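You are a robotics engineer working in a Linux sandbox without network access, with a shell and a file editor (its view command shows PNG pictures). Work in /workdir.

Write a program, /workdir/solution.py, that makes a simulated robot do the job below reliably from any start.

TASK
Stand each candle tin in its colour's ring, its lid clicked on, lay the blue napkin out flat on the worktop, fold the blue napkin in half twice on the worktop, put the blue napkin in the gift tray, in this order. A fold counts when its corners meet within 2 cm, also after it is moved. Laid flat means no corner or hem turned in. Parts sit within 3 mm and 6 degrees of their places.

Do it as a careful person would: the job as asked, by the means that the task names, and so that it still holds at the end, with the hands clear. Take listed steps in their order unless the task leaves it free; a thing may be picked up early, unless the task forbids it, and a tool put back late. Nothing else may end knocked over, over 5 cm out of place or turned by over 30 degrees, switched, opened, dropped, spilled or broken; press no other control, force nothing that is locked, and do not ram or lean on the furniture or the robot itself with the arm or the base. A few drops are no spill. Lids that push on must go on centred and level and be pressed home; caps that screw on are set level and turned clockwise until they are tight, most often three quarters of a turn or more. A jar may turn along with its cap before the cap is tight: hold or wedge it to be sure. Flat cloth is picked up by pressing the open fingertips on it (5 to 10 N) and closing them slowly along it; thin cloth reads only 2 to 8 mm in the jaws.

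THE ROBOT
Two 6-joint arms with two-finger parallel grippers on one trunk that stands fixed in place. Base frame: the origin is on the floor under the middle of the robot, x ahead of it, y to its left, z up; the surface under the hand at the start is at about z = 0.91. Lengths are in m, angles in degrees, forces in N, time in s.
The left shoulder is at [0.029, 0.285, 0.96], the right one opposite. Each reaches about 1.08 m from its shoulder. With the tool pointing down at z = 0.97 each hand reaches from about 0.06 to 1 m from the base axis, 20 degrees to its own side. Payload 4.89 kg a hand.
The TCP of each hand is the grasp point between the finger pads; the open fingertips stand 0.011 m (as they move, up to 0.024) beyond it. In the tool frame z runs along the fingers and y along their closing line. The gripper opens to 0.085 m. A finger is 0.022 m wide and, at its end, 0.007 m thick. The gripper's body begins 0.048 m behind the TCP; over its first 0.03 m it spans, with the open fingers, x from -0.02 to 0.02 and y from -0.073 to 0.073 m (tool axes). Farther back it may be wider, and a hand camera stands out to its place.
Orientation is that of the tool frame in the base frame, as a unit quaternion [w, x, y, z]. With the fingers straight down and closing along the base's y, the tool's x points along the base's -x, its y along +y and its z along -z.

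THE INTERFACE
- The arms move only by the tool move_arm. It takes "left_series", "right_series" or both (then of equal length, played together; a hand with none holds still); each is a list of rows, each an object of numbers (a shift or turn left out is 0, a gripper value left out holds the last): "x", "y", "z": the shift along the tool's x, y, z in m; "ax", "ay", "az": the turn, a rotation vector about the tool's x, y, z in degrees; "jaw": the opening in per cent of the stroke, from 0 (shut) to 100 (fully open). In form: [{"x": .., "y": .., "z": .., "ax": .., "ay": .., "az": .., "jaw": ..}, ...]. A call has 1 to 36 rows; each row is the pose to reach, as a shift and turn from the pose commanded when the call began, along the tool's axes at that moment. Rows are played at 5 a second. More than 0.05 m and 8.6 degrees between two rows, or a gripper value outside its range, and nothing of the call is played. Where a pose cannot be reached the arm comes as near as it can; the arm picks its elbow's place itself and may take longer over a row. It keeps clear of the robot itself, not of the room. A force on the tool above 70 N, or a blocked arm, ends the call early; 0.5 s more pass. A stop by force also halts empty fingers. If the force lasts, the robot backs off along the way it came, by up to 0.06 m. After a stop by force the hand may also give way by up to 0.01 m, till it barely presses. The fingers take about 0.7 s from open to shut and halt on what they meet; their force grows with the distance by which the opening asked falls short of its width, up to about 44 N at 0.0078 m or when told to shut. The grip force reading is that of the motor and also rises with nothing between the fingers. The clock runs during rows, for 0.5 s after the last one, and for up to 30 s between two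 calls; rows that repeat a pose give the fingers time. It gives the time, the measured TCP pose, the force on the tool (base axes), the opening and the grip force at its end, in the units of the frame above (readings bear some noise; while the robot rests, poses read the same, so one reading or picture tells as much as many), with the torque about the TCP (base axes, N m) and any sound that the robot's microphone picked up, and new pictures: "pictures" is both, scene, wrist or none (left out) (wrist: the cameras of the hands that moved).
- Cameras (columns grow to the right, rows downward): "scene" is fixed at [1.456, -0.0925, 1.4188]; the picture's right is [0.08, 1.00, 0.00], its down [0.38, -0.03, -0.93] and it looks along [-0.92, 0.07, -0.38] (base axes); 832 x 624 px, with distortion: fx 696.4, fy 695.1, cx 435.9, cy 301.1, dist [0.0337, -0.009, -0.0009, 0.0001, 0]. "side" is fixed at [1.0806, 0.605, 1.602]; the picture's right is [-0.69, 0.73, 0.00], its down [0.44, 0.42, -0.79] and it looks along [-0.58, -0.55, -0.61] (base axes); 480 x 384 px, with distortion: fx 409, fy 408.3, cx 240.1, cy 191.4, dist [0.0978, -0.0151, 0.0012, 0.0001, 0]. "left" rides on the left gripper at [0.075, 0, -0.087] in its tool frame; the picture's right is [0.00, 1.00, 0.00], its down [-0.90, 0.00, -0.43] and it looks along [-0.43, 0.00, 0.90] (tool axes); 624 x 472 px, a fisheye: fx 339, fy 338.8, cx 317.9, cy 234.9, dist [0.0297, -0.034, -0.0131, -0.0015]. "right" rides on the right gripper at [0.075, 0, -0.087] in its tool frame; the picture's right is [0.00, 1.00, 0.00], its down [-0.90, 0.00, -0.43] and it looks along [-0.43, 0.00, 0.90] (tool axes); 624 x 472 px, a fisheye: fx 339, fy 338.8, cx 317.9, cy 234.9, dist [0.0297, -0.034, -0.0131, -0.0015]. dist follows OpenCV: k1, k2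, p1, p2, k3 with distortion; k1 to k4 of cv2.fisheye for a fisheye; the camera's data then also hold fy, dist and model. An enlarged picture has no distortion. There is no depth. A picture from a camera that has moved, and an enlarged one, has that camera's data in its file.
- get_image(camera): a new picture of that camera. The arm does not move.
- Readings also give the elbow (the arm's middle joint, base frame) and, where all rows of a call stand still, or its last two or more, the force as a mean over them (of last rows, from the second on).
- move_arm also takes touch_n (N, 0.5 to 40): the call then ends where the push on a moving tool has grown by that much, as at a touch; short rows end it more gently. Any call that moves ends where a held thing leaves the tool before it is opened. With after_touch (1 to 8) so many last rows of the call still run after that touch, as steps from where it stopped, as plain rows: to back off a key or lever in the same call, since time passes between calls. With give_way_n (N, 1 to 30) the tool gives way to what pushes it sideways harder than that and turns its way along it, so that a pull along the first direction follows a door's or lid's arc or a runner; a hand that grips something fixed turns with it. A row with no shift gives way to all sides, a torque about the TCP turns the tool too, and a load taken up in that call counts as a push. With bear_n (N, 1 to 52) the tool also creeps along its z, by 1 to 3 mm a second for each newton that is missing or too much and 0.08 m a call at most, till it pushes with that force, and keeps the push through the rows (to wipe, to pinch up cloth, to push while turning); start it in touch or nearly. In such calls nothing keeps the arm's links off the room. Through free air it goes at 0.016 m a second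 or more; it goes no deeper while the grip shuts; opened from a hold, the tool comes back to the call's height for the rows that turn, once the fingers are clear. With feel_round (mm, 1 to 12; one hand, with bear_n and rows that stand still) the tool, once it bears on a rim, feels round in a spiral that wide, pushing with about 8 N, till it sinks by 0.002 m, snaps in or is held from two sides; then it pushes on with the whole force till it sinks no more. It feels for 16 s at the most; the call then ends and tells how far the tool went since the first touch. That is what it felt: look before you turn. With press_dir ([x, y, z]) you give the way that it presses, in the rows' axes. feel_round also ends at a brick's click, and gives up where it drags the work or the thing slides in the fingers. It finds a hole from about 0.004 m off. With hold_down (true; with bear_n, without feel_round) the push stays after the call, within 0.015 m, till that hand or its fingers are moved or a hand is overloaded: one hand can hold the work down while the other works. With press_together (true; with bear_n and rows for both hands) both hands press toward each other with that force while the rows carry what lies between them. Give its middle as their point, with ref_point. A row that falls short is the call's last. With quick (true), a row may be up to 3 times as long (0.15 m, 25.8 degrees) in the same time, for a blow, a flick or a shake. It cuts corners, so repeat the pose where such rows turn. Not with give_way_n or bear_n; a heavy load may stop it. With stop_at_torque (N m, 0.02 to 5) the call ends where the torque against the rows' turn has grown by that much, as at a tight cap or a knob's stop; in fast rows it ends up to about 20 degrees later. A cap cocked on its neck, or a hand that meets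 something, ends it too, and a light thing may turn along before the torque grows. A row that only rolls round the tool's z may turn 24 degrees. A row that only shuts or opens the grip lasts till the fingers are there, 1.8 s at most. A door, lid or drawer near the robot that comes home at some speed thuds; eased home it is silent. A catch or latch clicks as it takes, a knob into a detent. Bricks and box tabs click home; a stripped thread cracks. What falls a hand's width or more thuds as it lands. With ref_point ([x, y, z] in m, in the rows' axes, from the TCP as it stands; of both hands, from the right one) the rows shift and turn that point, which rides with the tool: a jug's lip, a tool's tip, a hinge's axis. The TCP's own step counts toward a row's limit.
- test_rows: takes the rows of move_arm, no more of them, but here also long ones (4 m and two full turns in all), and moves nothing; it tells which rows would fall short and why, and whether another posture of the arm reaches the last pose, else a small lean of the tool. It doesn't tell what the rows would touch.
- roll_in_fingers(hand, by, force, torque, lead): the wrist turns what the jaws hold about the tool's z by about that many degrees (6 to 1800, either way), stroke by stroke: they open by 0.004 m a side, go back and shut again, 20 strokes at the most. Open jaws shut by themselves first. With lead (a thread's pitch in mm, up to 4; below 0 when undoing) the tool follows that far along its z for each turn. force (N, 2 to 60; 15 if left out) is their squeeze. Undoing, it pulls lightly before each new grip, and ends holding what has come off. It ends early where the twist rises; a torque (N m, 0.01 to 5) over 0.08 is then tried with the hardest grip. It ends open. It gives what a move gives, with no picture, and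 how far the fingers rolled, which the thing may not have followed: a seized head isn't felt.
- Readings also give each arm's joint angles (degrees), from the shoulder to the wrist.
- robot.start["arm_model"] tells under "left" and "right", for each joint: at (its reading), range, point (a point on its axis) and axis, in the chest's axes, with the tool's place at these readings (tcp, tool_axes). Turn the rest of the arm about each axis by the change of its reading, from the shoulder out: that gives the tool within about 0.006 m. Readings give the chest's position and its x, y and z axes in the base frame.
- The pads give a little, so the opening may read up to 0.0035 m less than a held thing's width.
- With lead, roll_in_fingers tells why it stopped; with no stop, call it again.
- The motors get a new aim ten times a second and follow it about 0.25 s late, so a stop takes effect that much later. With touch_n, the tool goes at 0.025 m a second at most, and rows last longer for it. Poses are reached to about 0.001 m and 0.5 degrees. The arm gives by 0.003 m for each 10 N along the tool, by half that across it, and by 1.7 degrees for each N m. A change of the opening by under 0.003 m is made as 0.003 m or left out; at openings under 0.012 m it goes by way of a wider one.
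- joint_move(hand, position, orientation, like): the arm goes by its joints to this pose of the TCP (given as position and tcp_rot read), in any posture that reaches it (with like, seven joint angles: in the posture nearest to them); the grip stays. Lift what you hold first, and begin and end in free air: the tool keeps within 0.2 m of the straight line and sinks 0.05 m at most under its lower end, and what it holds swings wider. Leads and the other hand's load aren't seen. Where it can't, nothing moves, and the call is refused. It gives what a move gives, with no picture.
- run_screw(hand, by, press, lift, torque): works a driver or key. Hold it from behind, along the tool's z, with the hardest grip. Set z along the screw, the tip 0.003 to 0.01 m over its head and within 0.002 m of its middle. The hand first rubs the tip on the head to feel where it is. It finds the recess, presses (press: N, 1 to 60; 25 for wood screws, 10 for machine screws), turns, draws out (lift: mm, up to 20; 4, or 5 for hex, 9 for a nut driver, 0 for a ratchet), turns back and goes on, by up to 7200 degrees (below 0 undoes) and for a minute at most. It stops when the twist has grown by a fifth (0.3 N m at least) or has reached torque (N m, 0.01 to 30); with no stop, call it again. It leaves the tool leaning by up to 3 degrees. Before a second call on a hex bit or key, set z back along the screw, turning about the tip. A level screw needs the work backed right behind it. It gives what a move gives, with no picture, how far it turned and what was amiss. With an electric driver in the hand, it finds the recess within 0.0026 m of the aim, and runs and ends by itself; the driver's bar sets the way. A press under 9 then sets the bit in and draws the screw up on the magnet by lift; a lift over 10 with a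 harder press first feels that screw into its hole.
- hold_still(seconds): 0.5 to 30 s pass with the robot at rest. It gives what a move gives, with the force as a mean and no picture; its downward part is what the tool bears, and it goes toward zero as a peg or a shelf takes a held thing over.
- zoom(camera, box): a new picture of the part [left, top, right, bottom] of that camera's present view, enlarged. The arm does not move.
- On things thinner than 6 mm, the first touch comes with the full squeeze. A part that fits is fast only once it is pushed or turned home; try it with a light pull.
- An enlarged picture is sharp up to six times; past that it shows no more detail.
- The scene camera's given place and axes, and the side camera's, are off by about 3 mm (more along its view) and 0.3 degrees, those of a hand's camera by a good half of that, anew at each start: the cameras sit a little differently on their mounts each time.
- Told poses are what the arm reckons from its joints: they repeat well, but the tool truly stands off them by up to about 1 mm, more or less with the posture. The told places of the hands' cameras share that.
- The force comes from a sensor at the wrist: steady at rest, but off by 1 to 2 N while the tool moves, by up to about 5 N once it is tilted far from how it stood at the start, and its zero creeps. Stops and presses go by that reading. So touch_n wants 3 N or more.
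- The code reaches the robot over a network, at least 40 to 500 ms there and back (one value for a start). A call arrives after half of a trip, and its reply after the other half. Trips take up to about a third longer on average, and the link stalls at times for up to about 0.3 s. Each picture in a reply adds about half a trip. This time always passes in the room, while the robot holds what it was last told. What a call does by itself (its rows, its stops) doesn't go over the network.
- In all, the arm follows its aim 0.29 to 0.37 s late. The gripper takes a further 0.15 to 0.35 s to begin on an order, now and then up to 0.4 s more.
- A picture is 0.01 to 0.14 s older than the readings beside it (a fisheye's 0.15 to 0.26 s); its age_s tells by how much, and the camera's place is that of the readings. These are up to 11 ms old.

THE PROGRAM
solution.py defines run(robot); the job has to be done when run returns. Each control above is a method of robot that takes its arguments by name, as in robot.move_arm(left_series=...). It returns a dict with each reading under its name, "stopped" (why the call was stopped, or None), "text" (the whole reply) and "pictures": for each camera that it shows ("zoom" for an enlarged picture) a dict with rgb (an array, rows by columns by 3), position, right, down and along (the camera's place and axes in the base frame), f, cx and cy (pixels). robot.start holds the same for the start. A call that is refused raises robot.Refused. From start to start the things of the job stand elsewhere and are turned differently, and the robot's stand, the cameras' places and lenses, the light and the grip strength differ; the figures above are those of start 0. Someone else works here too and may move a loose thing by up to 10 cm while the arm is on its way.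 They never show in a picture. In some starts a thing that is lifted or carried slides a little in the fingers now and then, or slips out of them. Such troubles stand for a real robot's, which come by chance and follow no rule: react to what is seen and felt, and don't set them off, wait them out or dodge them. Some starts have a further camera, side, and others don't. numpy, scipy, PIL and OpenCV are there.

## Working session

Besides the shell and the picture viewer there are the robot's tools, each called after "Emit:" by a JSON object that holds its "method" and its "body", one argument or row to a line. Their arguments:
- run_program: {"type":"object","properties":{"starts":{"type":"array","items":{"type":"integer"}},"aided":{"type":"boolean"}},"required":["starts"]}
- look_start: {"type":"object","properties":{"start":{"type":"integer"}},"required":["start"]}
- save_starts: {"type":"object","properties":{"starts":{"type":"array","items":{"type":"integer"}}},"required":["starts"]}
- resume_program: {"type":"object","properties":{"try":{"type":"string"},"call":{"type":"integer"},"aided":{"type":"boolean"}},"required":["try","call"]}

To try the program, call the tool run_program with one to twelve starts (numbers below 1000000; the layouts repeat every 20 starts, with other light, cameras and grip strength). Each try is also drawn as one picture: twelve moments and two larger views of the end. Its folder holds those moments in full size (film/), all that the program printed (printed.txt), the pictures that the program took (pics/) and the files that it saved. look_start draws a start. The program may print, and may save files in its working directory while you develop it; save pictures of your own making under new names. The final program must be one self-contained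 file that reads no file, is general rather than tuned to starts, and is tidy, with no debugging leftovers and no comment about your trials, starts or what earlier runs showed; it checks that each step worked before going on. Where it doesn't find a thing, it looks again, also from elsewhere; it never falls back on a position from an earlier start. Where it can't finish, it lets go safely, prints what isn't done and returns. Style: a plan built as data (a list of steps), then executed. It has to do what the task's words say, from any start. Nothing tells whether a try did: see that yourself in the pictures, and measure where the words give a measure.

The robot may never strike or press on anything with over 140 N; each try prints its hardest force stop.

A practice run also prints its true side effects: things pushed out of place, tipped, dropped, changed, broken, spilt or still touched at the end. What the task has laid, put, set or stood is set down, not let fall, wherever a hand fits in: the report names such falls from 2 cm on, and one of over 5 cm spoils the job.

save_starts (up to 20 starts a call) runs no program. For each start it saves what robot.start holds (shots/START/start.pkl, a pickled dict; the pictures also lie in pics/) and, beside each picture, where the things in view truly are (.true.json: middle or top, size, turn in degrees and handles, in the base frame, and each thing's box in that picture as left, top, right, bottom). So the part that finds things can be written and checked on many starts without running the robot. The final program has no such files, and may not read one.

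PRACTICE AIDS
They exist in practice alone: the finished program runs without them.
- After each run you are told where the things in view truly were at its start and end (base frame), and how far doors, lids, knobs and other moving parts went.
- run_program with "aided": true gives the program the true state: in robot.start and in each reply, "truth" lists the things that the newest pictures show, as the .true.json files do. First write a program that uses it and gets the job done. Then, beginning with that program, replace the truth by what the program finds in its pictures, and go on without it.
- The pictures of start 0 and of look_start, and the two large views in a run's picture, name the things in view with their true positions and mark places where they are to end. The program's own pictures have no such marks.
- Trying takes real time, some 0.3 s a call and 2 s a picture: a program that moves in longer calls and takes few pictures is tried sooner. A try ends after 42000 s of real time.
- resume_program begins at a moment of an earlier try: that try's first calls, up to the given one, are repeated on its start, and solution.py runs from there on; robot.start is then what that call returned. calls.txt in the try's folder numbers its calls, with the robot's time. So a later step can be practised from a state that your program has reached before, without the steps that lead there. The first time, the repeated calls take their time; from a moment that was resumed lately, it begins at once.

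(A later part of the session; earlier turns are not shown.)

```bash
cd /workdir && cat src/c_find.py src/d_arms.py
```

```text
# ---------------------------------------------------------------- finding things

def tint(pixels):
    """Log ratios red/green and blue/green: they do not depend on how bright the light is."""
    r, g, b = np.median(pixels, 0) + 1
    return np.log([r / g, b / g])


def colour_of(shade):
    """Name of a tint; pink, grey and white are too alike to tell one by one and all count as pale."""
    red, blue = shade
    return 'teal' if red < -0.12 else 'purple' if blue > 0.18 else 'orange' if blue < -0.52 else 'pale'


def find_discs(pic, centre, half):
    """The tins and lids in view, each placed as it would be at the height of a tin and of a lid."""
    z = TABLE + (TIN.height + LID.height) / 2
    view = TopView(pic, centre, half, z)
    score = np.maximum(view.roundness(0.025), view.roundness(0.0265))
    grey = np.log(view.rgb.mean(-1) + 20)
    pattern = np.abs(cv2.GaussianBlur(grey, (0, 0), 1.5) - cv2.GaussianBlur(grey, (0, 0), 4))
    discs = []
    for i, j in sorted(np.argwhere((score > 0.5) & (score == ndimage.maximum_filter(score, 9))),
                       key=lambda ij: -score[tuple(ij)]):
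        xy = view.xy[i, j]
        plain = np.median(pattern[np.linalg.norm(view.xy - xy, axis=-1) < 0.016]) < 0.02
        if plain and all(apart(xy, other.seen) > 0.04 for other in discs):
            discs.append(Disc(at(xy, z), pic['position'], tint(view.colours(xy, 0.005, 0.018)), score[i, j]))
    return discs


class Disc(namedtuple('Disc', 'seen eye shade score')):
    """A round top along the line of sight from the eye through the point where it was seen."""

    def top(self, shape):
        ray = self.seen - self.eye
        return self.eye + ray * (TABLE + shape.height - self.eye[2]) / ray[2]


def find_slots(pic, centre, half, filled, turn):
    """Middle and turn of the pattern of four rings; filled tells which of them hold a tin."""
    views = [TopView(pic, centre, half, z) for z in (RING_TOP, TIN_TOP)]
    maps = [(views[0].roundness(0.030) + views[0].roundness(0.026)) / 2, views[1].roundness(0.026)]
    maps = [ndimage.maximum_filter(m, 3) for m in maps]
    xy, best = views[0].xy[::2, ::2], (0.0, None, None)
    for angle in turn + np.arange(-30, 31, 1.5):
        score = np.mean([views[0].value(maps[full], xy + slot) for full, slot in zip(filled, turned(SLOTS, angle))], 0)
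        if score.max() > best[0]:
            best = (score.max(), xy.reshape(-1, 2)[score.argmax()], angle)
    return best[1:] if best[0] > 0.45 else None


def ring_colours(pic, places):
    """The colour of each ring, as the sharing out of the four colours that fits best."""
    shades = np.array([tint(TopView(pic, xy, 0.04, RING_TOP, 0.0005).colours(xy, 0.027, 0.0293)) for xy in places])
    return max(itertools.permutations(COLOURS), key=lambda order: np.sum(shades * [COLOURS[c] for c in order]))


def find_edge(pic, beyond):
    """x of the worktop's front edge: the longest sharp line across, short of the given point."""
    view = TopView(pic, beyond - [0.05, 0], (0.07, 0.12), TABLE)
    tone = cv2.GaussianBlur(np.log(view.rgb + 20), (0, 0), 1)
    jump = np.median(np.linalg.norm(np.gradient(tone, axis=0), axis=-1) * view.seen, axis=1)
    lines = np.flatnonzero((jump > 0.5 * jump.max()) & (jump == ndimage.maximum_filter1d(jump, 7)))
    return view.xy[lines[-1], 0, 0]


def blue(view):
    """Mask of the napkin's blue in a top view, with the white stripes between filled in."""
    r, g, b = np.moveaxis(cv2.GaussianBlur(view.rgb, (0, 0), 0.001 / view.step), -1, 0)
    mask = (((b - r) / (b + r + 10) > 0.06) & (b > 1.02 * g) & (g > r) & view.seen).astype(np.uint8)
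    for operation, size in ((cv2.MORPH_OPEN, 0.003), (cv2.MORPH_CLOSE, 0.015)):
        n = 2 * int(size / view.step / 2) + 1
        mask = cv2.morphologyEx(mask, operation, cv2.getStructuringElement(cv2.MORPH_ELLIPSE, (n, n)))
    return mask


def outline(view, mask):
    """Anticlockwise outline of the largest patch of the mask, or None if it is too small for the napkin."""
    contours, _ = cv2.findContours(mask, cv2.RETR_EXTERNAL, cv2.CHAIN_APPROX_NONE)
    largest = max(contours, key=cv2.contourArea, default=None)
    if largest is None or cv2.contourArea(largest) * view.step ** 2 < 0.006:
        return None
    points = view.xy[largest[:, 0, 1], largest[:, 0, 0]]
    return points if cv2.contourArea(points.astype(np.float32), True) > 0 else points[::-1]


# A corner of the outline: its edges run to the next and the previous corner anticlockwise.
Corner = namedtuple('Corner', 'xy ahead behind striped_ahead arc score')


def find_corners(view, points):
    """The places on the outline that look like a flat corner of the napkin, the likeliest first."""
    arc = np.append(0, np.cumsum(np.linalg.norm(np.diff(points, axis=0), axis=1)))
    steps = np.arange(0, arc[-1], 0.001)
    points = np.stack([np.interp(steps, arc, points[:, k]) for k in (0, 1)], 1)
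    tone = cv2.GaussianBlur(np.log((view.rgb[..., 0] + 10) / (view.rgb[..., 2] + 10)), (0, 0), 0.001 / view.step)
    gx, gy = np.gradient(tone)
    corners = []
    for i in range(0, len(points), 2):
        edges = [points[(i + way * np.arange(4, 34)) % len(points)] for way in (1, -1)]
        ahead, behind = (unit(edge[15:].mean(0) - edge[:15].mean(0)) for edge in edges)
        angle = np.degrees(np.arctan2(turned(ahead, 90) @ behind, ahead @ behind))
        if not 55 < angle < 135:
            continue
        bent = sum(np.std(edge @ turned(way, 90)) for edge, way in zip(edges, (ahead, behind)))
        reach = np.linalg.solve(np.array([ahead, -behind]).T, edges[1].mean(0) - edges[0].mean(0))
        xy = edges[0].mean(0) + ahead * reach[0]
        inside = xy + np.mgrid[0.008:0.04:0.001, 0.008:0.04:0.001].reshape(2, -1).T @ [ahead, behind]
        slopes = view.value(gx, inside) + 1j * view.value(gy, inside)
        stripes = np.sum(slopes ** 2) / np.sum(np.abs(slopes) ** 2)
        along = [-(stripes * complex(*way).conjugate() ** 2).real for way in (ahead, behind)]
        score = max(along) - abs(angle - 90) / 120 - bent / 0.005 - apart(xy, points[i]) / 0.03
        corners.append(Corner(xy, ahead, behind, along[0] > along[1], steps[i] / arc[-1], score))
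    best = []
    for corner in sorted(corners, key=lambda c: -c.score):
        if all(apart(corner.xy, other.xy) > 0.03 for other in best):
            best.append(corner)
    return best


# ---------------------------------------------------------------- arms and cameras

DOWN = Rotation.from_quat([0, 1, 0, 0])
STROKE = 0.085
STRAIGHT = 0.81  # the most that upper arm and forearm may span


def pose(xyz, yaw=0.0, lean=(0.0, 0.0)):
    """A tool pose: the TCP, the turn about the upright, and the lean about base x and y, in degrees."""
    return np.array([*xyz, yaw, *lean], float)


def attitude(p):
    return Rotation.from_rotvec([p[4], p[5], 0], degrees=True) * Rotation.from_euler('z', p[3], degrees=True) * DOWN


def shifted(p, x=0.0, y=0.0, z=0.0):
    return p + [x, y, z, 0, 0, 0]


def raised(p, z):
    return shifted(p, z=z - p[2])


def fingertips(width):
    """How far the fingertips stand beyond the TCP at this opening."""
    return 0.011 + 0.057 * (np.sqrt(1 - (width / 0.114 - 0.087) ** 2) - 0.755)


def span(hand, p):
    """Distance from the shoulder joint to the wrist joint at this pose."""
    along = attitude(p).apply([0, 0, 1.0])
    wrist = p[:3] - 0.242 * along - [0.06, 0.42 * SIDE[hand], 0.96]
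    swing = np.arctan2(wrist[1], wrist[0]) + SIDE[hand] * np.arcsin(0.134 / np.hypot(wrist[0], wrist[1]))
    ahead, across = np.array([[np.cos(swing), np.sin(swing), 0], [-np.sin(swing), np.cos(swing), 0]])
    wrist = wrist - 0.1 * unit(np.cross(along, across))
    return np.hypot(wrist @ ahead, wrist[2])


def reaches(hand, *poses, spare=0.0):
    return all(span(hand, p) < STRAIGHT - spare for p in poses)


class Arms:
    """Moves the arms through poses in the base frame and keeps track of the poses last commanded."""

    def __init__(self, robot):
        self.robot = robot
        self.state = dict(robot.start)
        self.aim = {hand: pose((0, 0, 0)) for hand in HANDS}
        self.aim = {hand: self.measured(hand) for hand in HANDS}

    def measured(self, hand):
        w, x, y, z = self.state[hand + '_tcp_rot']
        turn = Rotation.from_quat([x, y, z, w]) * DOWN.inv()
        qz, qw = turn.as_quat()[2:]
        yaw, near = np.degrees(2 * np.arctan2(qz, qw)), self.aim[hand][3]
        lean = (turn * Rotation.from_euler('z', -yaw, degrees=True)).as_rotvec(degrees=True)
        return pose(self.state[hand + '_position'], (yaw - near + 180) % 360 - 180 + near, lean[:2])

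    def width(self, hand):
        return self.state[hand + '_width']

    def force(self, hand):
        return np.array(self.state[hand + '_contact_force'], float)

    def _play(self, paths, options):
        """One call of move_arm; paths gives each hand's (pose, opening) for every row."""
        series = {}
        for hand, path in paths.items():
            back = attitude(self.aim[hand]).inv()
            series[hand + '_series'] = rows = []
            for p, width in path:
                values = [*back.apply(p[:3] - self.aim[hand][:3]), *(back * attitude(p)).as_rotvec(degrees=True)]
                rows.append(dict(zip(('x', 'y', 'z', 'ax', 'ay', 'az'), map(float, values))))
                if width is not None:
                    rows[-1]['jaw'] = float(np.clip(100 * width / STROKE, 0, 100))
        reply = self.robot.move_arm(**series, **options)
        self.state.update(reply)
        for hand, path in paths.items():
            now, meant = self.measured(hand), path[-1][0]
            if 'feel_round' not in options:
                turn = attitude(now)
                now[:3] -= turn.apply(turn.inv().apply(self.force(hand)) * [0.00015, 0.00015, 0.0003])
            arrived = not reply['stopped'] and 'bear_n' not in options and np.linalg.norm((now - meant)[:3]) < 0.003
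            self.aim[hand] = (now + meant) / 2 if arrived else now
        return reply

    def play(self, paths, **options):
        """Plays the rows in as few calls as may be, and gives the last reply."""
        count, first = max(map(len, paths.values())), 0
        paths = {hand: path + path[-1:] * (count - len(path)) for hand, path in paths.items()}
        while True:
            last = min(first + 36, count)
            while any(np.abs(p - self.aim[hand])[3:].sum() > 170 for hand in paths for p, _ in paths[hand][first:last]):
                last -= 1
            reply = self._play({hand: path[first:last] for hand, path in paths.items()}, options)
            if reply['stopped'] or last == count:
                return reply
            first = last

    def move(self, goals, step=0.045, width=None, rest=0, **options):
        """Takes each hand of goals through its pose or list of poses, in step with the other."""
        goals = {hand: np.atleast_2d(way) for hand, way in goals.items()}
        now = {hand: self.aim[hand] for hand in goals}
        paths = {hand: [] for hand in goals}
        for leg in range(max(map(len, goals.values()))):
            moves = {hand: way[min(leg, len(way) - 1)] - now[hand] for hand, way in goals.items()}
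            rows = int(max(max(np.linalg.norm(m[:3]) / step, (abs(m[3]) + np.hypot(*m[4:])) / 8)
                           for m in moves.values())) + 1
            for hand, m in moves.items():
                paths[hand] += [(now[hand] + m * (row + 1) / rows, width) for row in range(rows)]
                now[hand] = now[hand] + m
        return self.play({hand: path + path[-1:] * rest for hand, path in paths.items()}, **options)

    def go(self, goals, **options):
        """A move that nothing should stop."""
        reply = self.move(goals, **options)
        if reply['stopped']:
            raise Trouble(reply['stopped'].split(';')[0])
        return reply

    def grip(self, hands, width, rows=3):
        return self.play({hand: [(self.aim[hand], width)] * rows for hand in hands})

    def bear(self, hand, force, rows=4, **options):
        return self.play({hand: [(self.aim[hand], None)] * rows}, bear_n=force, **options)


class Eyes:
    """The hand cameras. Their pictures are given with the camera's place as calibrated."""

    def __init__(self, robot, arms):
        self.robot, self.arms = robot, arms
        self.error = {hand: np.zeros(3) for hand in HANDS}
        self.mount, self.sight, self.lens = {}, {}, {}
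        for hand in HANDS:
            pic, p = self._as_arrays(robot.start['pictures'][hand]), arms.measured(hand)
            back = attitude(p).inv()
            self.mount[hand] = back.apply(pic['position'] - p[:3])
            self.sight[hand] = back.apply(unit(pic['along'] - 0.28 * pic['down']))  # middle of the view above the fingers
            self.lens[hand] = dict(pic, **{axis: back.apply(pic[axis]) for axis in ('right', 'down', 'along')})

    @staticmethod
    def _as_arrays(pic):
        return dict(pic, **{key: np.array(pic[key], float) for key in ('position', 'right', 'down', 'along')})

    def _corrected(self, hand, pic):
        pic = self._as_arrays(pic)
        pic['position'] += attitude(self.arms.measured(hand)).apply(self.error[hand])
        return pic

    def picture(self, hand):
        return self._corrected(hand, self.robot.get_image(camera=hand)['pictures'][hand])

    def close_up(self, hand, point, half=0.045):
        """An enlarged picture of what lies within half of the point."""
        p, lens = self.arms.measured(hand), self.lens[hand]
        local = attitude(p).inv().apply(point - p[:3])
        size = np.array(lens['rgb'].shape[1::-1])
        r = min(half * lens['f'] / np.linalg.norm(local - self.mount[hand]), size[1] / 2 - 1)
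        middle = np.clip(project(dict(lens, position=self.mount[hand]), local), r, size - r)
        box = [int(v) for v in (*(middle - r), *(middle + r))]
        return self._corrected(hand, self.robot.zoom(camera=hand, box=box)['pictures']['zoom'])

    def over(self, hand, xy, z, yaw):
        """The pose at TCP height z that has the camera straight over xy."""
        return pose(at(xy - attitude(pose((0, 0, 0), yaw)).apply(self.mount[hand])[:2], z), yaw)

    def viewpoint(self, hand, xy, height):
        """A pose within reach from which the camera, this high over the worktop, has xy in the middle of its view."""
        outward = unit(np.asarray(xy) - [0.06, 0.42 * SIDE[hand]])
        for lean in range(0, 50, 5):
            p = pose((0, 0, 0), 0, (outward[1] * lean, -outward[0] * lean))
            ray = attitude(p).apply(self.sight[hand])
            p[:3] = at(xy, TABLE) + ray * height / ray[2] - attitude(p).apply(self.mount[hand])
            if reaches(hand, p, spare=0.01):
                break
        return p
```

```bash
cd /workdir && cat src/e_bench.py src/f_tins.py src/z_run.py dev/hook.py
```

```text
# ---------------------------------------------------------------- the bench

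SAFE = 1.03  # TCP height at which empty fingers pass over everything in the work area


class Bench:
    """The robot, and what is known about the things on the worktop."""

    def __init__(self, robot):
        self.arms = Arms(robot)
        self.eyes = Eyes(robot, self.arms)
        self.tray, self.tray_turn = None, 0.0
        self.middle = None  # of the free part of the worktop, across
        self.edge = None  # x of the worktop's front edge
        self.ring_colours = ()
        self.filled = [False] * len(SLOTS)
        self.discs = []
        self.napkin = np.zeros((0, 2))

    def slots(self):
        return self.tray + turned(SLOTS, self.tray_turn)

    def travel(self, hand, goal, **options):
        """Takes an empty hand to the goal over the top of things, the other hand out of its way."""
        other = HANDS[hand == 'left']
        ways = {hand: goal}
        if SIDE[other] * (self.arms.aim[other][1] - goal[1]) < 0.4:
            y = SIDE[other] * max(SIDE[other] * goal[1] + 0.42, 0.35)
            ways[other] = pose((0.5, np.clip(y, -0.7, 0.7), 1.15))
        rising = {h: raised(self.arms.aim[h], SAFE) for h in ways if self.arms.aim[h][2] < SAFE - 0.025}
        if rising:
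            self.arms.go(rising)
        self.arms.go(ways, rest=1, **options)

    def look_down(self, hand, xy, height):
        self.travel(hand, self.eyes.viewpoint(hand, xy, height), width=STROKE)
        return self.eyes.picture(hand)

    def survey_tray(self):
        """Finds the tray's rings, looking from further places if need be."""
        first = np.array([0.6, 0.45]) if self.tray is None else self.tray
        for offset in ((0, 0), (0, -0.2), (0.12, 0.15), (-0.12, 0)):
            pic = self.look_down('left', first + offset, 0.42)
            found = find_slots(pic, first + offset, 0.26, self.filled, self.tray_turn)
            if found:
                self.tray, self.tray_turn = found
                return pic
        raise Trouble('the gift tray is not to be seen')

    def survey_discs(self, wanted):
        """Finds the loose tins and lids, from one place after another till wanted(discs) picks one."""
        x, y = self.edge + 0.17, self.middle
        places = (('right', (x, y - 0.3)), ('left', (x, y + 0.2)), ('right', (x + 0.08, y - 0.1)),
                  ('right', (x, y - 0.5)), ('left', self.tray))
        self.discs = []
        for hand, xy in places:
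            pic = self.look_down(hand, xy, 0.43)
            for disc in find_discs(pic, xy, (0.25, 0.36)):
                spot = disc.top(TIN)
                in_place = any(full and apart(spot, slot) < 0.02 for full, slot in zip(self.filled, self.slots()))
                on_bench = self.edge < spot[0] < self.edge + 0.42 and y - 0.7 < spot[1] < self.tray[1] + 0.1
                empty_ring = any(apart(disc.top(LID), slot) < 0.008 for slot in self.slots())
                known = any(apart(spot, other.top(TIN)) < 0.035 for other in self.discs)
                if on_bench and not (in_place or empty_ring or known):
                    self.discs.append(disc)
            view = TopView(pic, (x, y), 0.3, TABLE + 0.015, 0.002)
            cloth = outline(view, blue(view))
            if cloth is not None and abs(cloth[:, 1].mean() - xy[1]) < 0.4:
                self.napkin = cloth[::3]
            disc = wanted(self.discs)
            if disc:
                return disc
        raise Trouble('it is not to be seen')

    def room(self, points):
        """Free distance on the worktop round each point, up to the nearest tin, lid, napkin or tray."""
        points = np.atleast_2d(points)[:, :2]
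        local = np.abs(turned(points - self.tray, -self.tray_turn) - [0, -0.097])
        gaps = [np.linalg.norm(np.maximum(local - [TRAY_HALF, 0.176], 0), axis=1)]
        gaps += [np.linalg.norm(points - disc.seen[:2], axis=1) - LID.radius for disc in self.discs]
        if len(self.napkin):
            hull = cv2.convexHull(self.napkin.astype(np.float32))
            gaps.append([-cv2.pointPolygonTest(hull, tuple(map(float, p)), True) for p in points])
        return np.min(gaps, axis=0)

    def measure(self, hand, guess, shape, **options):
        """Top of the round thing near the guess, or None if there is none."""
        top, _, clarity = fit_circle(self.eyes.close_up(hand, guess), guess, shape, **options)
        return top if clarity > 0.4 else None

    def calibrate(self, hand, top, shape, yaws):
        """Finds the error in the camera's stated place from two opposite views of one round thing."""
        seen, turns = [], []
        for yaw in yaws:
            self.travel(hand, self.eyes.over(hand, top[:2], SAFE, yaw))
            seen.append(self.measure(hand, top, shape, reach=0.014, depth=0.012))
            turns.append(attitude(self.arms.measured(hand)).as_matrix()[:2, :2])
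            if seen[-1] is None:
                raise Trouble('the thing to calibrate on has gone')
        error = np.append(np.linalg.solve(turns[0] - turns[1], (seen[1] - seen[0])[:2]), np.mean(seen, 0)[2] - top[2])
        if np.linalg.norm(error) > 0.012:
            raise Trouble('the two views disagree')
        self.eyes.error[hand] += error


def get_bearings(bench):
    """Finds the tray, the colours of its rings and the worktop's edge, and calibrates the left camera."""
    bench.survey_tray()
    bench.calibrate('left', at(bench.slots()[0], RING_TOP), RING, (-90, 90))
    pic = bench.look_down('left', bench.tray, 0.24)
    found = find_slots(pic, bench.tray, 0.09, bench.filled, bench.tray_turn)
    if not found:
        raise Trouble('the gift tray has moved')
    bench.tray, bench.tray_turn = found
    tops = [fit_circle(pic, at(xy, RING_TOP), RING, depth=0.002)[0] for xy in bench.slots()]
    bench.ring_colours = ring_colours(pic, [top[:2] for top in tops])
    bench.middle = bench.tray[1] - 0.47
    beyond = np.array([bench.tray[0] - TRAY_HALF, bench.middle + 0.05])
    bench.edge = find_edge(bench.look_down('left', beyond + [0.06, 0], 0.4), beyond)


def calibrate_right(bench):
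    def turns(disc):
        return [bench.eyes.over('right', disc.top(TIN)[:2], SAFE, yaw) for yaw in (-90, 90)]

    def tin_within_reach(discs):
        return min((d for d in discs if colour_of(d.shade) != 'pale'), default=None,
                   key=lambda d: max(span('right', p) for p in turns(d)))

    bench.calibrate('right', bench.survey_discs(tin_within_reach).top(TIN), TIN, (-90, 90))


# ---------------------------------------------------------------- tins and lids

GRIP_DEPTH = {TIN: 0.018, LID: 0.010}  # how far the fingertips reach down the side


def grip_height(shape, top_z):
    return top_z - GRIP_DEPTH[shape] + fingertips(2 * shape.radius)


def grip_yaw(bench, hand, xy):
    """The turn of the hand that leaves the fingers most room beside a thing at xy."""
    usual = 90 if hand == 'left' else 0
    yaws = usual + np.arange(-130, 41, 10) if hand == 'left' else np.arange(-90, 91, 10)
    corners = np.array([[x, y] for x in (-0.011, 0.011) for y in (-0.046, 0.046)])
    return max(yaws, key=lambda yaw: min(bench.room(xy[:2] + turned(corners, yaw)).min(), 0.012) - abs(yaw - usual) / 1e5)


def holds(arms, hand, shape):
    return abs(arms.width(hand) - 2 * shape.radius + 0.001) < 0.0028


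def pick(bench, hand, guess, shape):
    """Grips the round thing whose top is near the guess, and gives the height of the TCP over its underside."""
    arms, opening = bench.arms, 2 * shape.radius + 0.016
    yaw = grip_yaw(bench, hand, guess)
    bench.travel(hand, pose(at(guess, SAFE), yaw), width=opening)
    top = bench.measure(hand, guess, shape, reach=0.012, depth=0.014)
    if top is None or top[2] < TABLE + shape.height - 0.005:
        raise Trouble('it is not where it was seen')
    goal = pose(at(top, grip_height(shape, top[2])), yaw)
    arms.go({hand: [raised(goal, SAFE - 0.015), raised(goal, max(top[2], TABLE + TIN.height) + 0.024)]})
    arms.move({hand: goal}, step=0.01, touch_n=5)
    if arms.measured(hand)[2] > goal[2] + 0.004:
        raise Trouble('the fingers met something on the way down')
    arms.grip([hand], 2 * shape.radius - 0.01, rows=4)
    if not holds(arms, hand, shape):
        raise Trouble('the fingers did not close on it')
    return arms.measured(hand)[2] - top[2] + shape.height


def carry(bench, hand, shape, hang, goal):
    """Takes the held thing, whose underside hangs so far under the TCP, to the goal, as low as is safe."""
    arms = bench.arms
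    start = arms.aim[hand]
    line = np.linspace(start[:2], goal[:2], 30)
    over_napkin = any(np.linalg.norm(line - p, axis=1).min() < 0.06 for p in bench.napkin)
    z = max(TABLE + (0.075 if over_napkin else 0.055) + hang, goal[2])
    arms.go({hand: [raised(start, z), raised(goal, z), goal]}, rest=1)
    if not holds(arms, hand, shape):
        raise Trouble('it slipped out of the fingers')


def let_go(arms, hand, shape):
    arms.grip([hand], 2 * shape.radius + 0.012)
    arms.go({hand: raised(arms.aim[hand], SAFE)})


def set_down(bench, hand, shape, hang, xy):
    goal = pose(at(xy, TABLE + hang), grip_yaw(bench, hand, xy))
    carry(bench, hand, shape, hang, shifted(goal, z=0.014))
    bench.arms.move({hand: shifted(goal, z=-0.008)}, step=0.005, touch_n=3)
    let_go(bench.arms, hand, shape)


def meeting_place(bench):
    """A free spot on the worktop that both hands reach, as far toward the tray as may be."""
    spots = np.array([(x, y) for x in np.arange(bench.edge + 0.06, bench.edge + 0.36, 0.015)
                      for y in np.arange(bench.middle - 0.3, bench.middle + 0.25, 0.015)
                      if (y > bench.middle - 0.17 or x < bench.edge + 0.2)
                      and all(reaches(hand, pose((x, y, SAFE)), spare=0.02) for hand in HANDS)])
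    return spots[np.argmax(np.minimum(bench.room(spots), 0.065) + 0.02 * spots[:, 1] - 0.01 * spots[:, 0])]


def fetch(bench, shape, wanted):
    """Gets the loose thing that wanted(discs) picks into the left hand, by way of the right hand if need be."""
    disc = wanted(bench.discs) or bench.survey_discs(wanted)
    bench.discs = [other for other in bench.discs if other is not disc]
    top = disc.top(shape)
    if not reaches('left', pose(at(top, SAFE)), spare=0.015):
        hang = pick(bench, 'right', top, shape)
        top = at(meeting_place(bench), TABLE + shape.height)
        set_down(bench, 'right', shape, hang, top)
    return pick(bench, 'left', top, shape)


def seat(bench, shape, hang, slot, host, host_top, seated_top):
    """Lowers the thing in the left hand into or onto its host in the tray, till its top is at seated_top."""
    arms, yaw = bench.arms, 90 + bench.tray_turn
    view = bench.eyes.over('left', bench.slots()[slot], LID_TOP + 0.014 + hang, yaw)
    carry(bench, 'left', shape, hang, view)
    for _ in range(3):
        target = bench.measure('left', at(bench.slots()[slot], host_top), host, reach=0.012, depth=0.004)
        if target is None:
            break
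        bench.tray = bench.tray + (target[:2] - bench.slots()[slot])
        now = arms.measured('left')
        hinge = attitude(now).apply([0, 1, 0])
        guess = now[:3] + [0, 0, shape.height - hang]
        top, tilt, clarity = fit_circle(bench.eyes.close_up('left', guess), guess, shape, depth=0.012, hinge=hinge)
        if clarity < 0.38:
            break
        goal = pose((0, 0, 0), yaw, -tilt * hinge[:2])
        goal[:3] = at(target, seated_top) - (attitude(goal) * attitude(now).inv()).apply(top - now[:3])
        above = shifted(goal, z=host_top + shape.height - seated_top + 0.004)
        arms.go({'left': [raised(above, view[2]), above]}, step=0.03, rest=1)
        miss = above - arms.measured('left')
        end = shifted(arms.aim['left'] + miss, z=goal[2] - above[2] - 0.004)
        arms.move({'left': [arms.aim['left'] + miss, end]}, step=0.003, touch_n=4)
        LOG('touch', np.round(miss[:3], 4), round(tilt, 1), np.round(arms.measured('left') - goal, 4))
        if arms.measured('left')[2] > goal[2] + 0.005:
            arms.bear('left', 8, feel_round=3)
            LOG('felt', np.round(arms.measured('left') - goal, 4))
        if arms.measured('left')[2] < goal[2] + 0.005:
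            return
        arms.go({'left': [raised(arms.aim['left'], view[2]), view]}, rest=1)
    set_down(bench, 'left', shape, hang, meeting_place(bench))
    bench.survey_tray()
    raise Trouble('it did not go into its place')


def look_at_slot(bench, slot, shape, z):
    xy = bench.slots()[slot]
    bench.travel('left', bench.eyes.over('left', xy, SAFE, 90 + bench.tray_turn))
    return bench.measure('left', at(xy, z), shape, depth=0.014)


def stand_tin(bench, colour):
    def wanted(discs):
        if colour != 'pink':
            return next((d for d in discs if colour_of(d.shade) == colour), None)
        pinkness = {d.shade @ [1, 0.6]: d for d in discs if colour_of(d.shade) == 'pale'}
        return pinkness[max(pinkness)] if pinkness and (len(pinkness) > 4 or max(pinkness) > 0.08) else None

    slot = bench.ring_colours.index(colour)
    hang = fetch(bench, TIN, wanted)
    seat(bench, TIN, hang, slot, RING, RING_TOP, TIN_TOP)
    let_go(bench.arms, 'left', TIN)
    top = look_at_slot(bench, slot, TIN, TIN_TOP)
    LOG('stands', None if top is None else np.round(top - at(bench.slots()[slot], TIN_TOP), 4))
    if top is None or abs(top[2] - TIN_TOP) > 0.004 or apart(top, bench.slots()[slot]) > 0.005:
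        raise Trouble('the tin does not stand in its ring')
    bench.filled[slot] = True


def close_tin(bench, colour):
    arms, slot = bench.arms, bench.ring_colours.index(colour)
    hang = fetch(bench, LID, lambda discs: max(discs, key=lambda d: d.seen[1], default=None))
    seat(bench, LID, hang, slot, TIN, TIN_TOP, LID_TOP)
    reply = arms.bear('left', 15)
    LOG('lid15', np.round(arms.measured('left'), 4))
    let_go(arms, 'left', LID)
    top = look_at_slot(bench, slot, LID, LID_TOP)
    LOG('lid on', None if top is None else np.round(top - at(bench.slots()[slot], LID_TOP), 4))
    if top is None:
        raise Trouble('the lid is not on the tin')
    press = pose(at(top, top[2] + fingertips(0) + 0.003), 90 + bench.tray_turn)
    arms.go({'left': [raised(press, SAFE - 0.02), press]}, width=0.0, rest=1)
    for force in (10, 25, 40, 52):
        reply = arms.bear('left', force)
        LOG('press', force, np.round(arms.measured('left')[2] - fingertips(0), 4), arms.force('left'))
    arms.go({'left': raised(arms.aim['left'], SAFE)}, width=0.06)
    top = look_at_slot(bench, slot, LID, LID_TOP)
    LOG('lid end', None if top is None else np.round(top - at(bench.slots()[slot], LID_TOP), 4))


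# ---------------------------------------------------------------- the plan

Step = namedtuple('Step', 'outcome action arguments tries')
PLAN = [
    Step('the gift tray found', get_bearings, (), 3),
    Step('the right camera calibrated', calibrate_right, (), 3),
    *(Step(f'the {colour} tin stood in its ring', stand_tin, (colour,), 5) for colour in COLOURS),
    *(Step(f'the lid clicked onto the {colour} tin', close_tin, (colour,), 5) for colour in COLOURS),
]


def recover(bench):
    """Lets go of whatever is held, lifts the hands clear and forgets where the loose things were."""
    arms = bench.arms
    for hand in HANDS:
        if arms.aim[hand][2] < SAFE - 0.025:
            arms.grip([hand], min(arms.width(hand) + 0.014, STROKE))
            arms.move({hand: raised(arms.aim[hand], SAFE)})
    bench.discs = []


def run(robot):
    bench = Bench(robot)
    for step in PLAN:
        for _ in range(step.tries):
            try:
                step.action(bench, *step.arguments)
                print('done:', step.outcome)
                break
            except Trouble as trouble:
                print(f'trouble with "{step.outcome}": {trouble}')
                recover(bench)
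        else:
            print('NOT DONE:', step.outcome)
            return

# ---- dev harness
import time as _time, pickle as _pickle
_T0=_time.time(); _B=[None]; _N=[0]
def LOG(*a):
    open('log.txt','a').write(' '.join(str(x) for x in ('%.0f'%_B[0].arms.state['t'],)+a)+'\n')
_print=print
def print(*a):
    LOG(*a); 
    if a[0]!='done:': _print('%.0f'%_B[0].arms.state['t'],*a)
_init=Bench.__init__
def _i(s,r): _B[0]=s; _init(s,r)
Bench.__init__=_i
_play=Arms._play
def _p(s,paths,options):
    r=_play(s,paths,options)
    extra=[l for l in r['text'].split('\n') if not l.startswith(('left','right','t:','chest')) and 'as much as was asked' not in l and l.strip()]
    if extra: LOG('  TEXT',list(paths),{k:v for k,v in options.items()},' | '.join(extra)[:260])
    for h,p in paths.items():
        d=s.measured(h)-p[-1][0]
        if not r['stopped'] and 'bear_n' not in options and np.linalg.norm(d[:3])>0.004: LOG('  SHORT',h,np.round(p[-1][0],3),np.round(d,3),s.force(h))
    return r
Arms._play=_p
_corr=Eyes._corrected
def _c(s,hand,pic):
    pic=_corr(s,hand,pic); _N[0]+=1
    _pickle.dump({k:v for k,v in pic.items() if k!='rgb'}|dict(hand=hand,t=s.arms.state['t'],png=cv2.imencode('.png',pic['rgb'])[1]),open('q%03d.pkl'%_N[0],'wb')); return pic
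Eyes._corrected=_c
_fit=fit_circle
def fit_circle(pic,guess,shape,**k):
    r=_fit(pic,guess,shape,**k); LOG('  fit q%d'%_N[0],{TIN:'tin',LID:'lid',RING:'ring'}[shape],np.round(r[0],4),np.round((r[0]-guess)*1000,1),round(r[1],1),round(r[2],2)); return r
_fd=find_discs
def find_discs(*a):
    D=_fd(*a); LOG('  discs q%d'%_N[0],' '.join('%s(%.2f,%.2f)%.2f[%.2f,%.2f]'%(colour_of(d.shade),*d.seen[:2],d.score,*d.shade) for d in D)); return D
_run=run
def run(robot):
    _run(robot); b=_B[0]; LOG('cal',b.eyes.error,'edge',b.edge,'tray',b.tray,b.tray_turn,'real',round(_time.time()-_T0))
```

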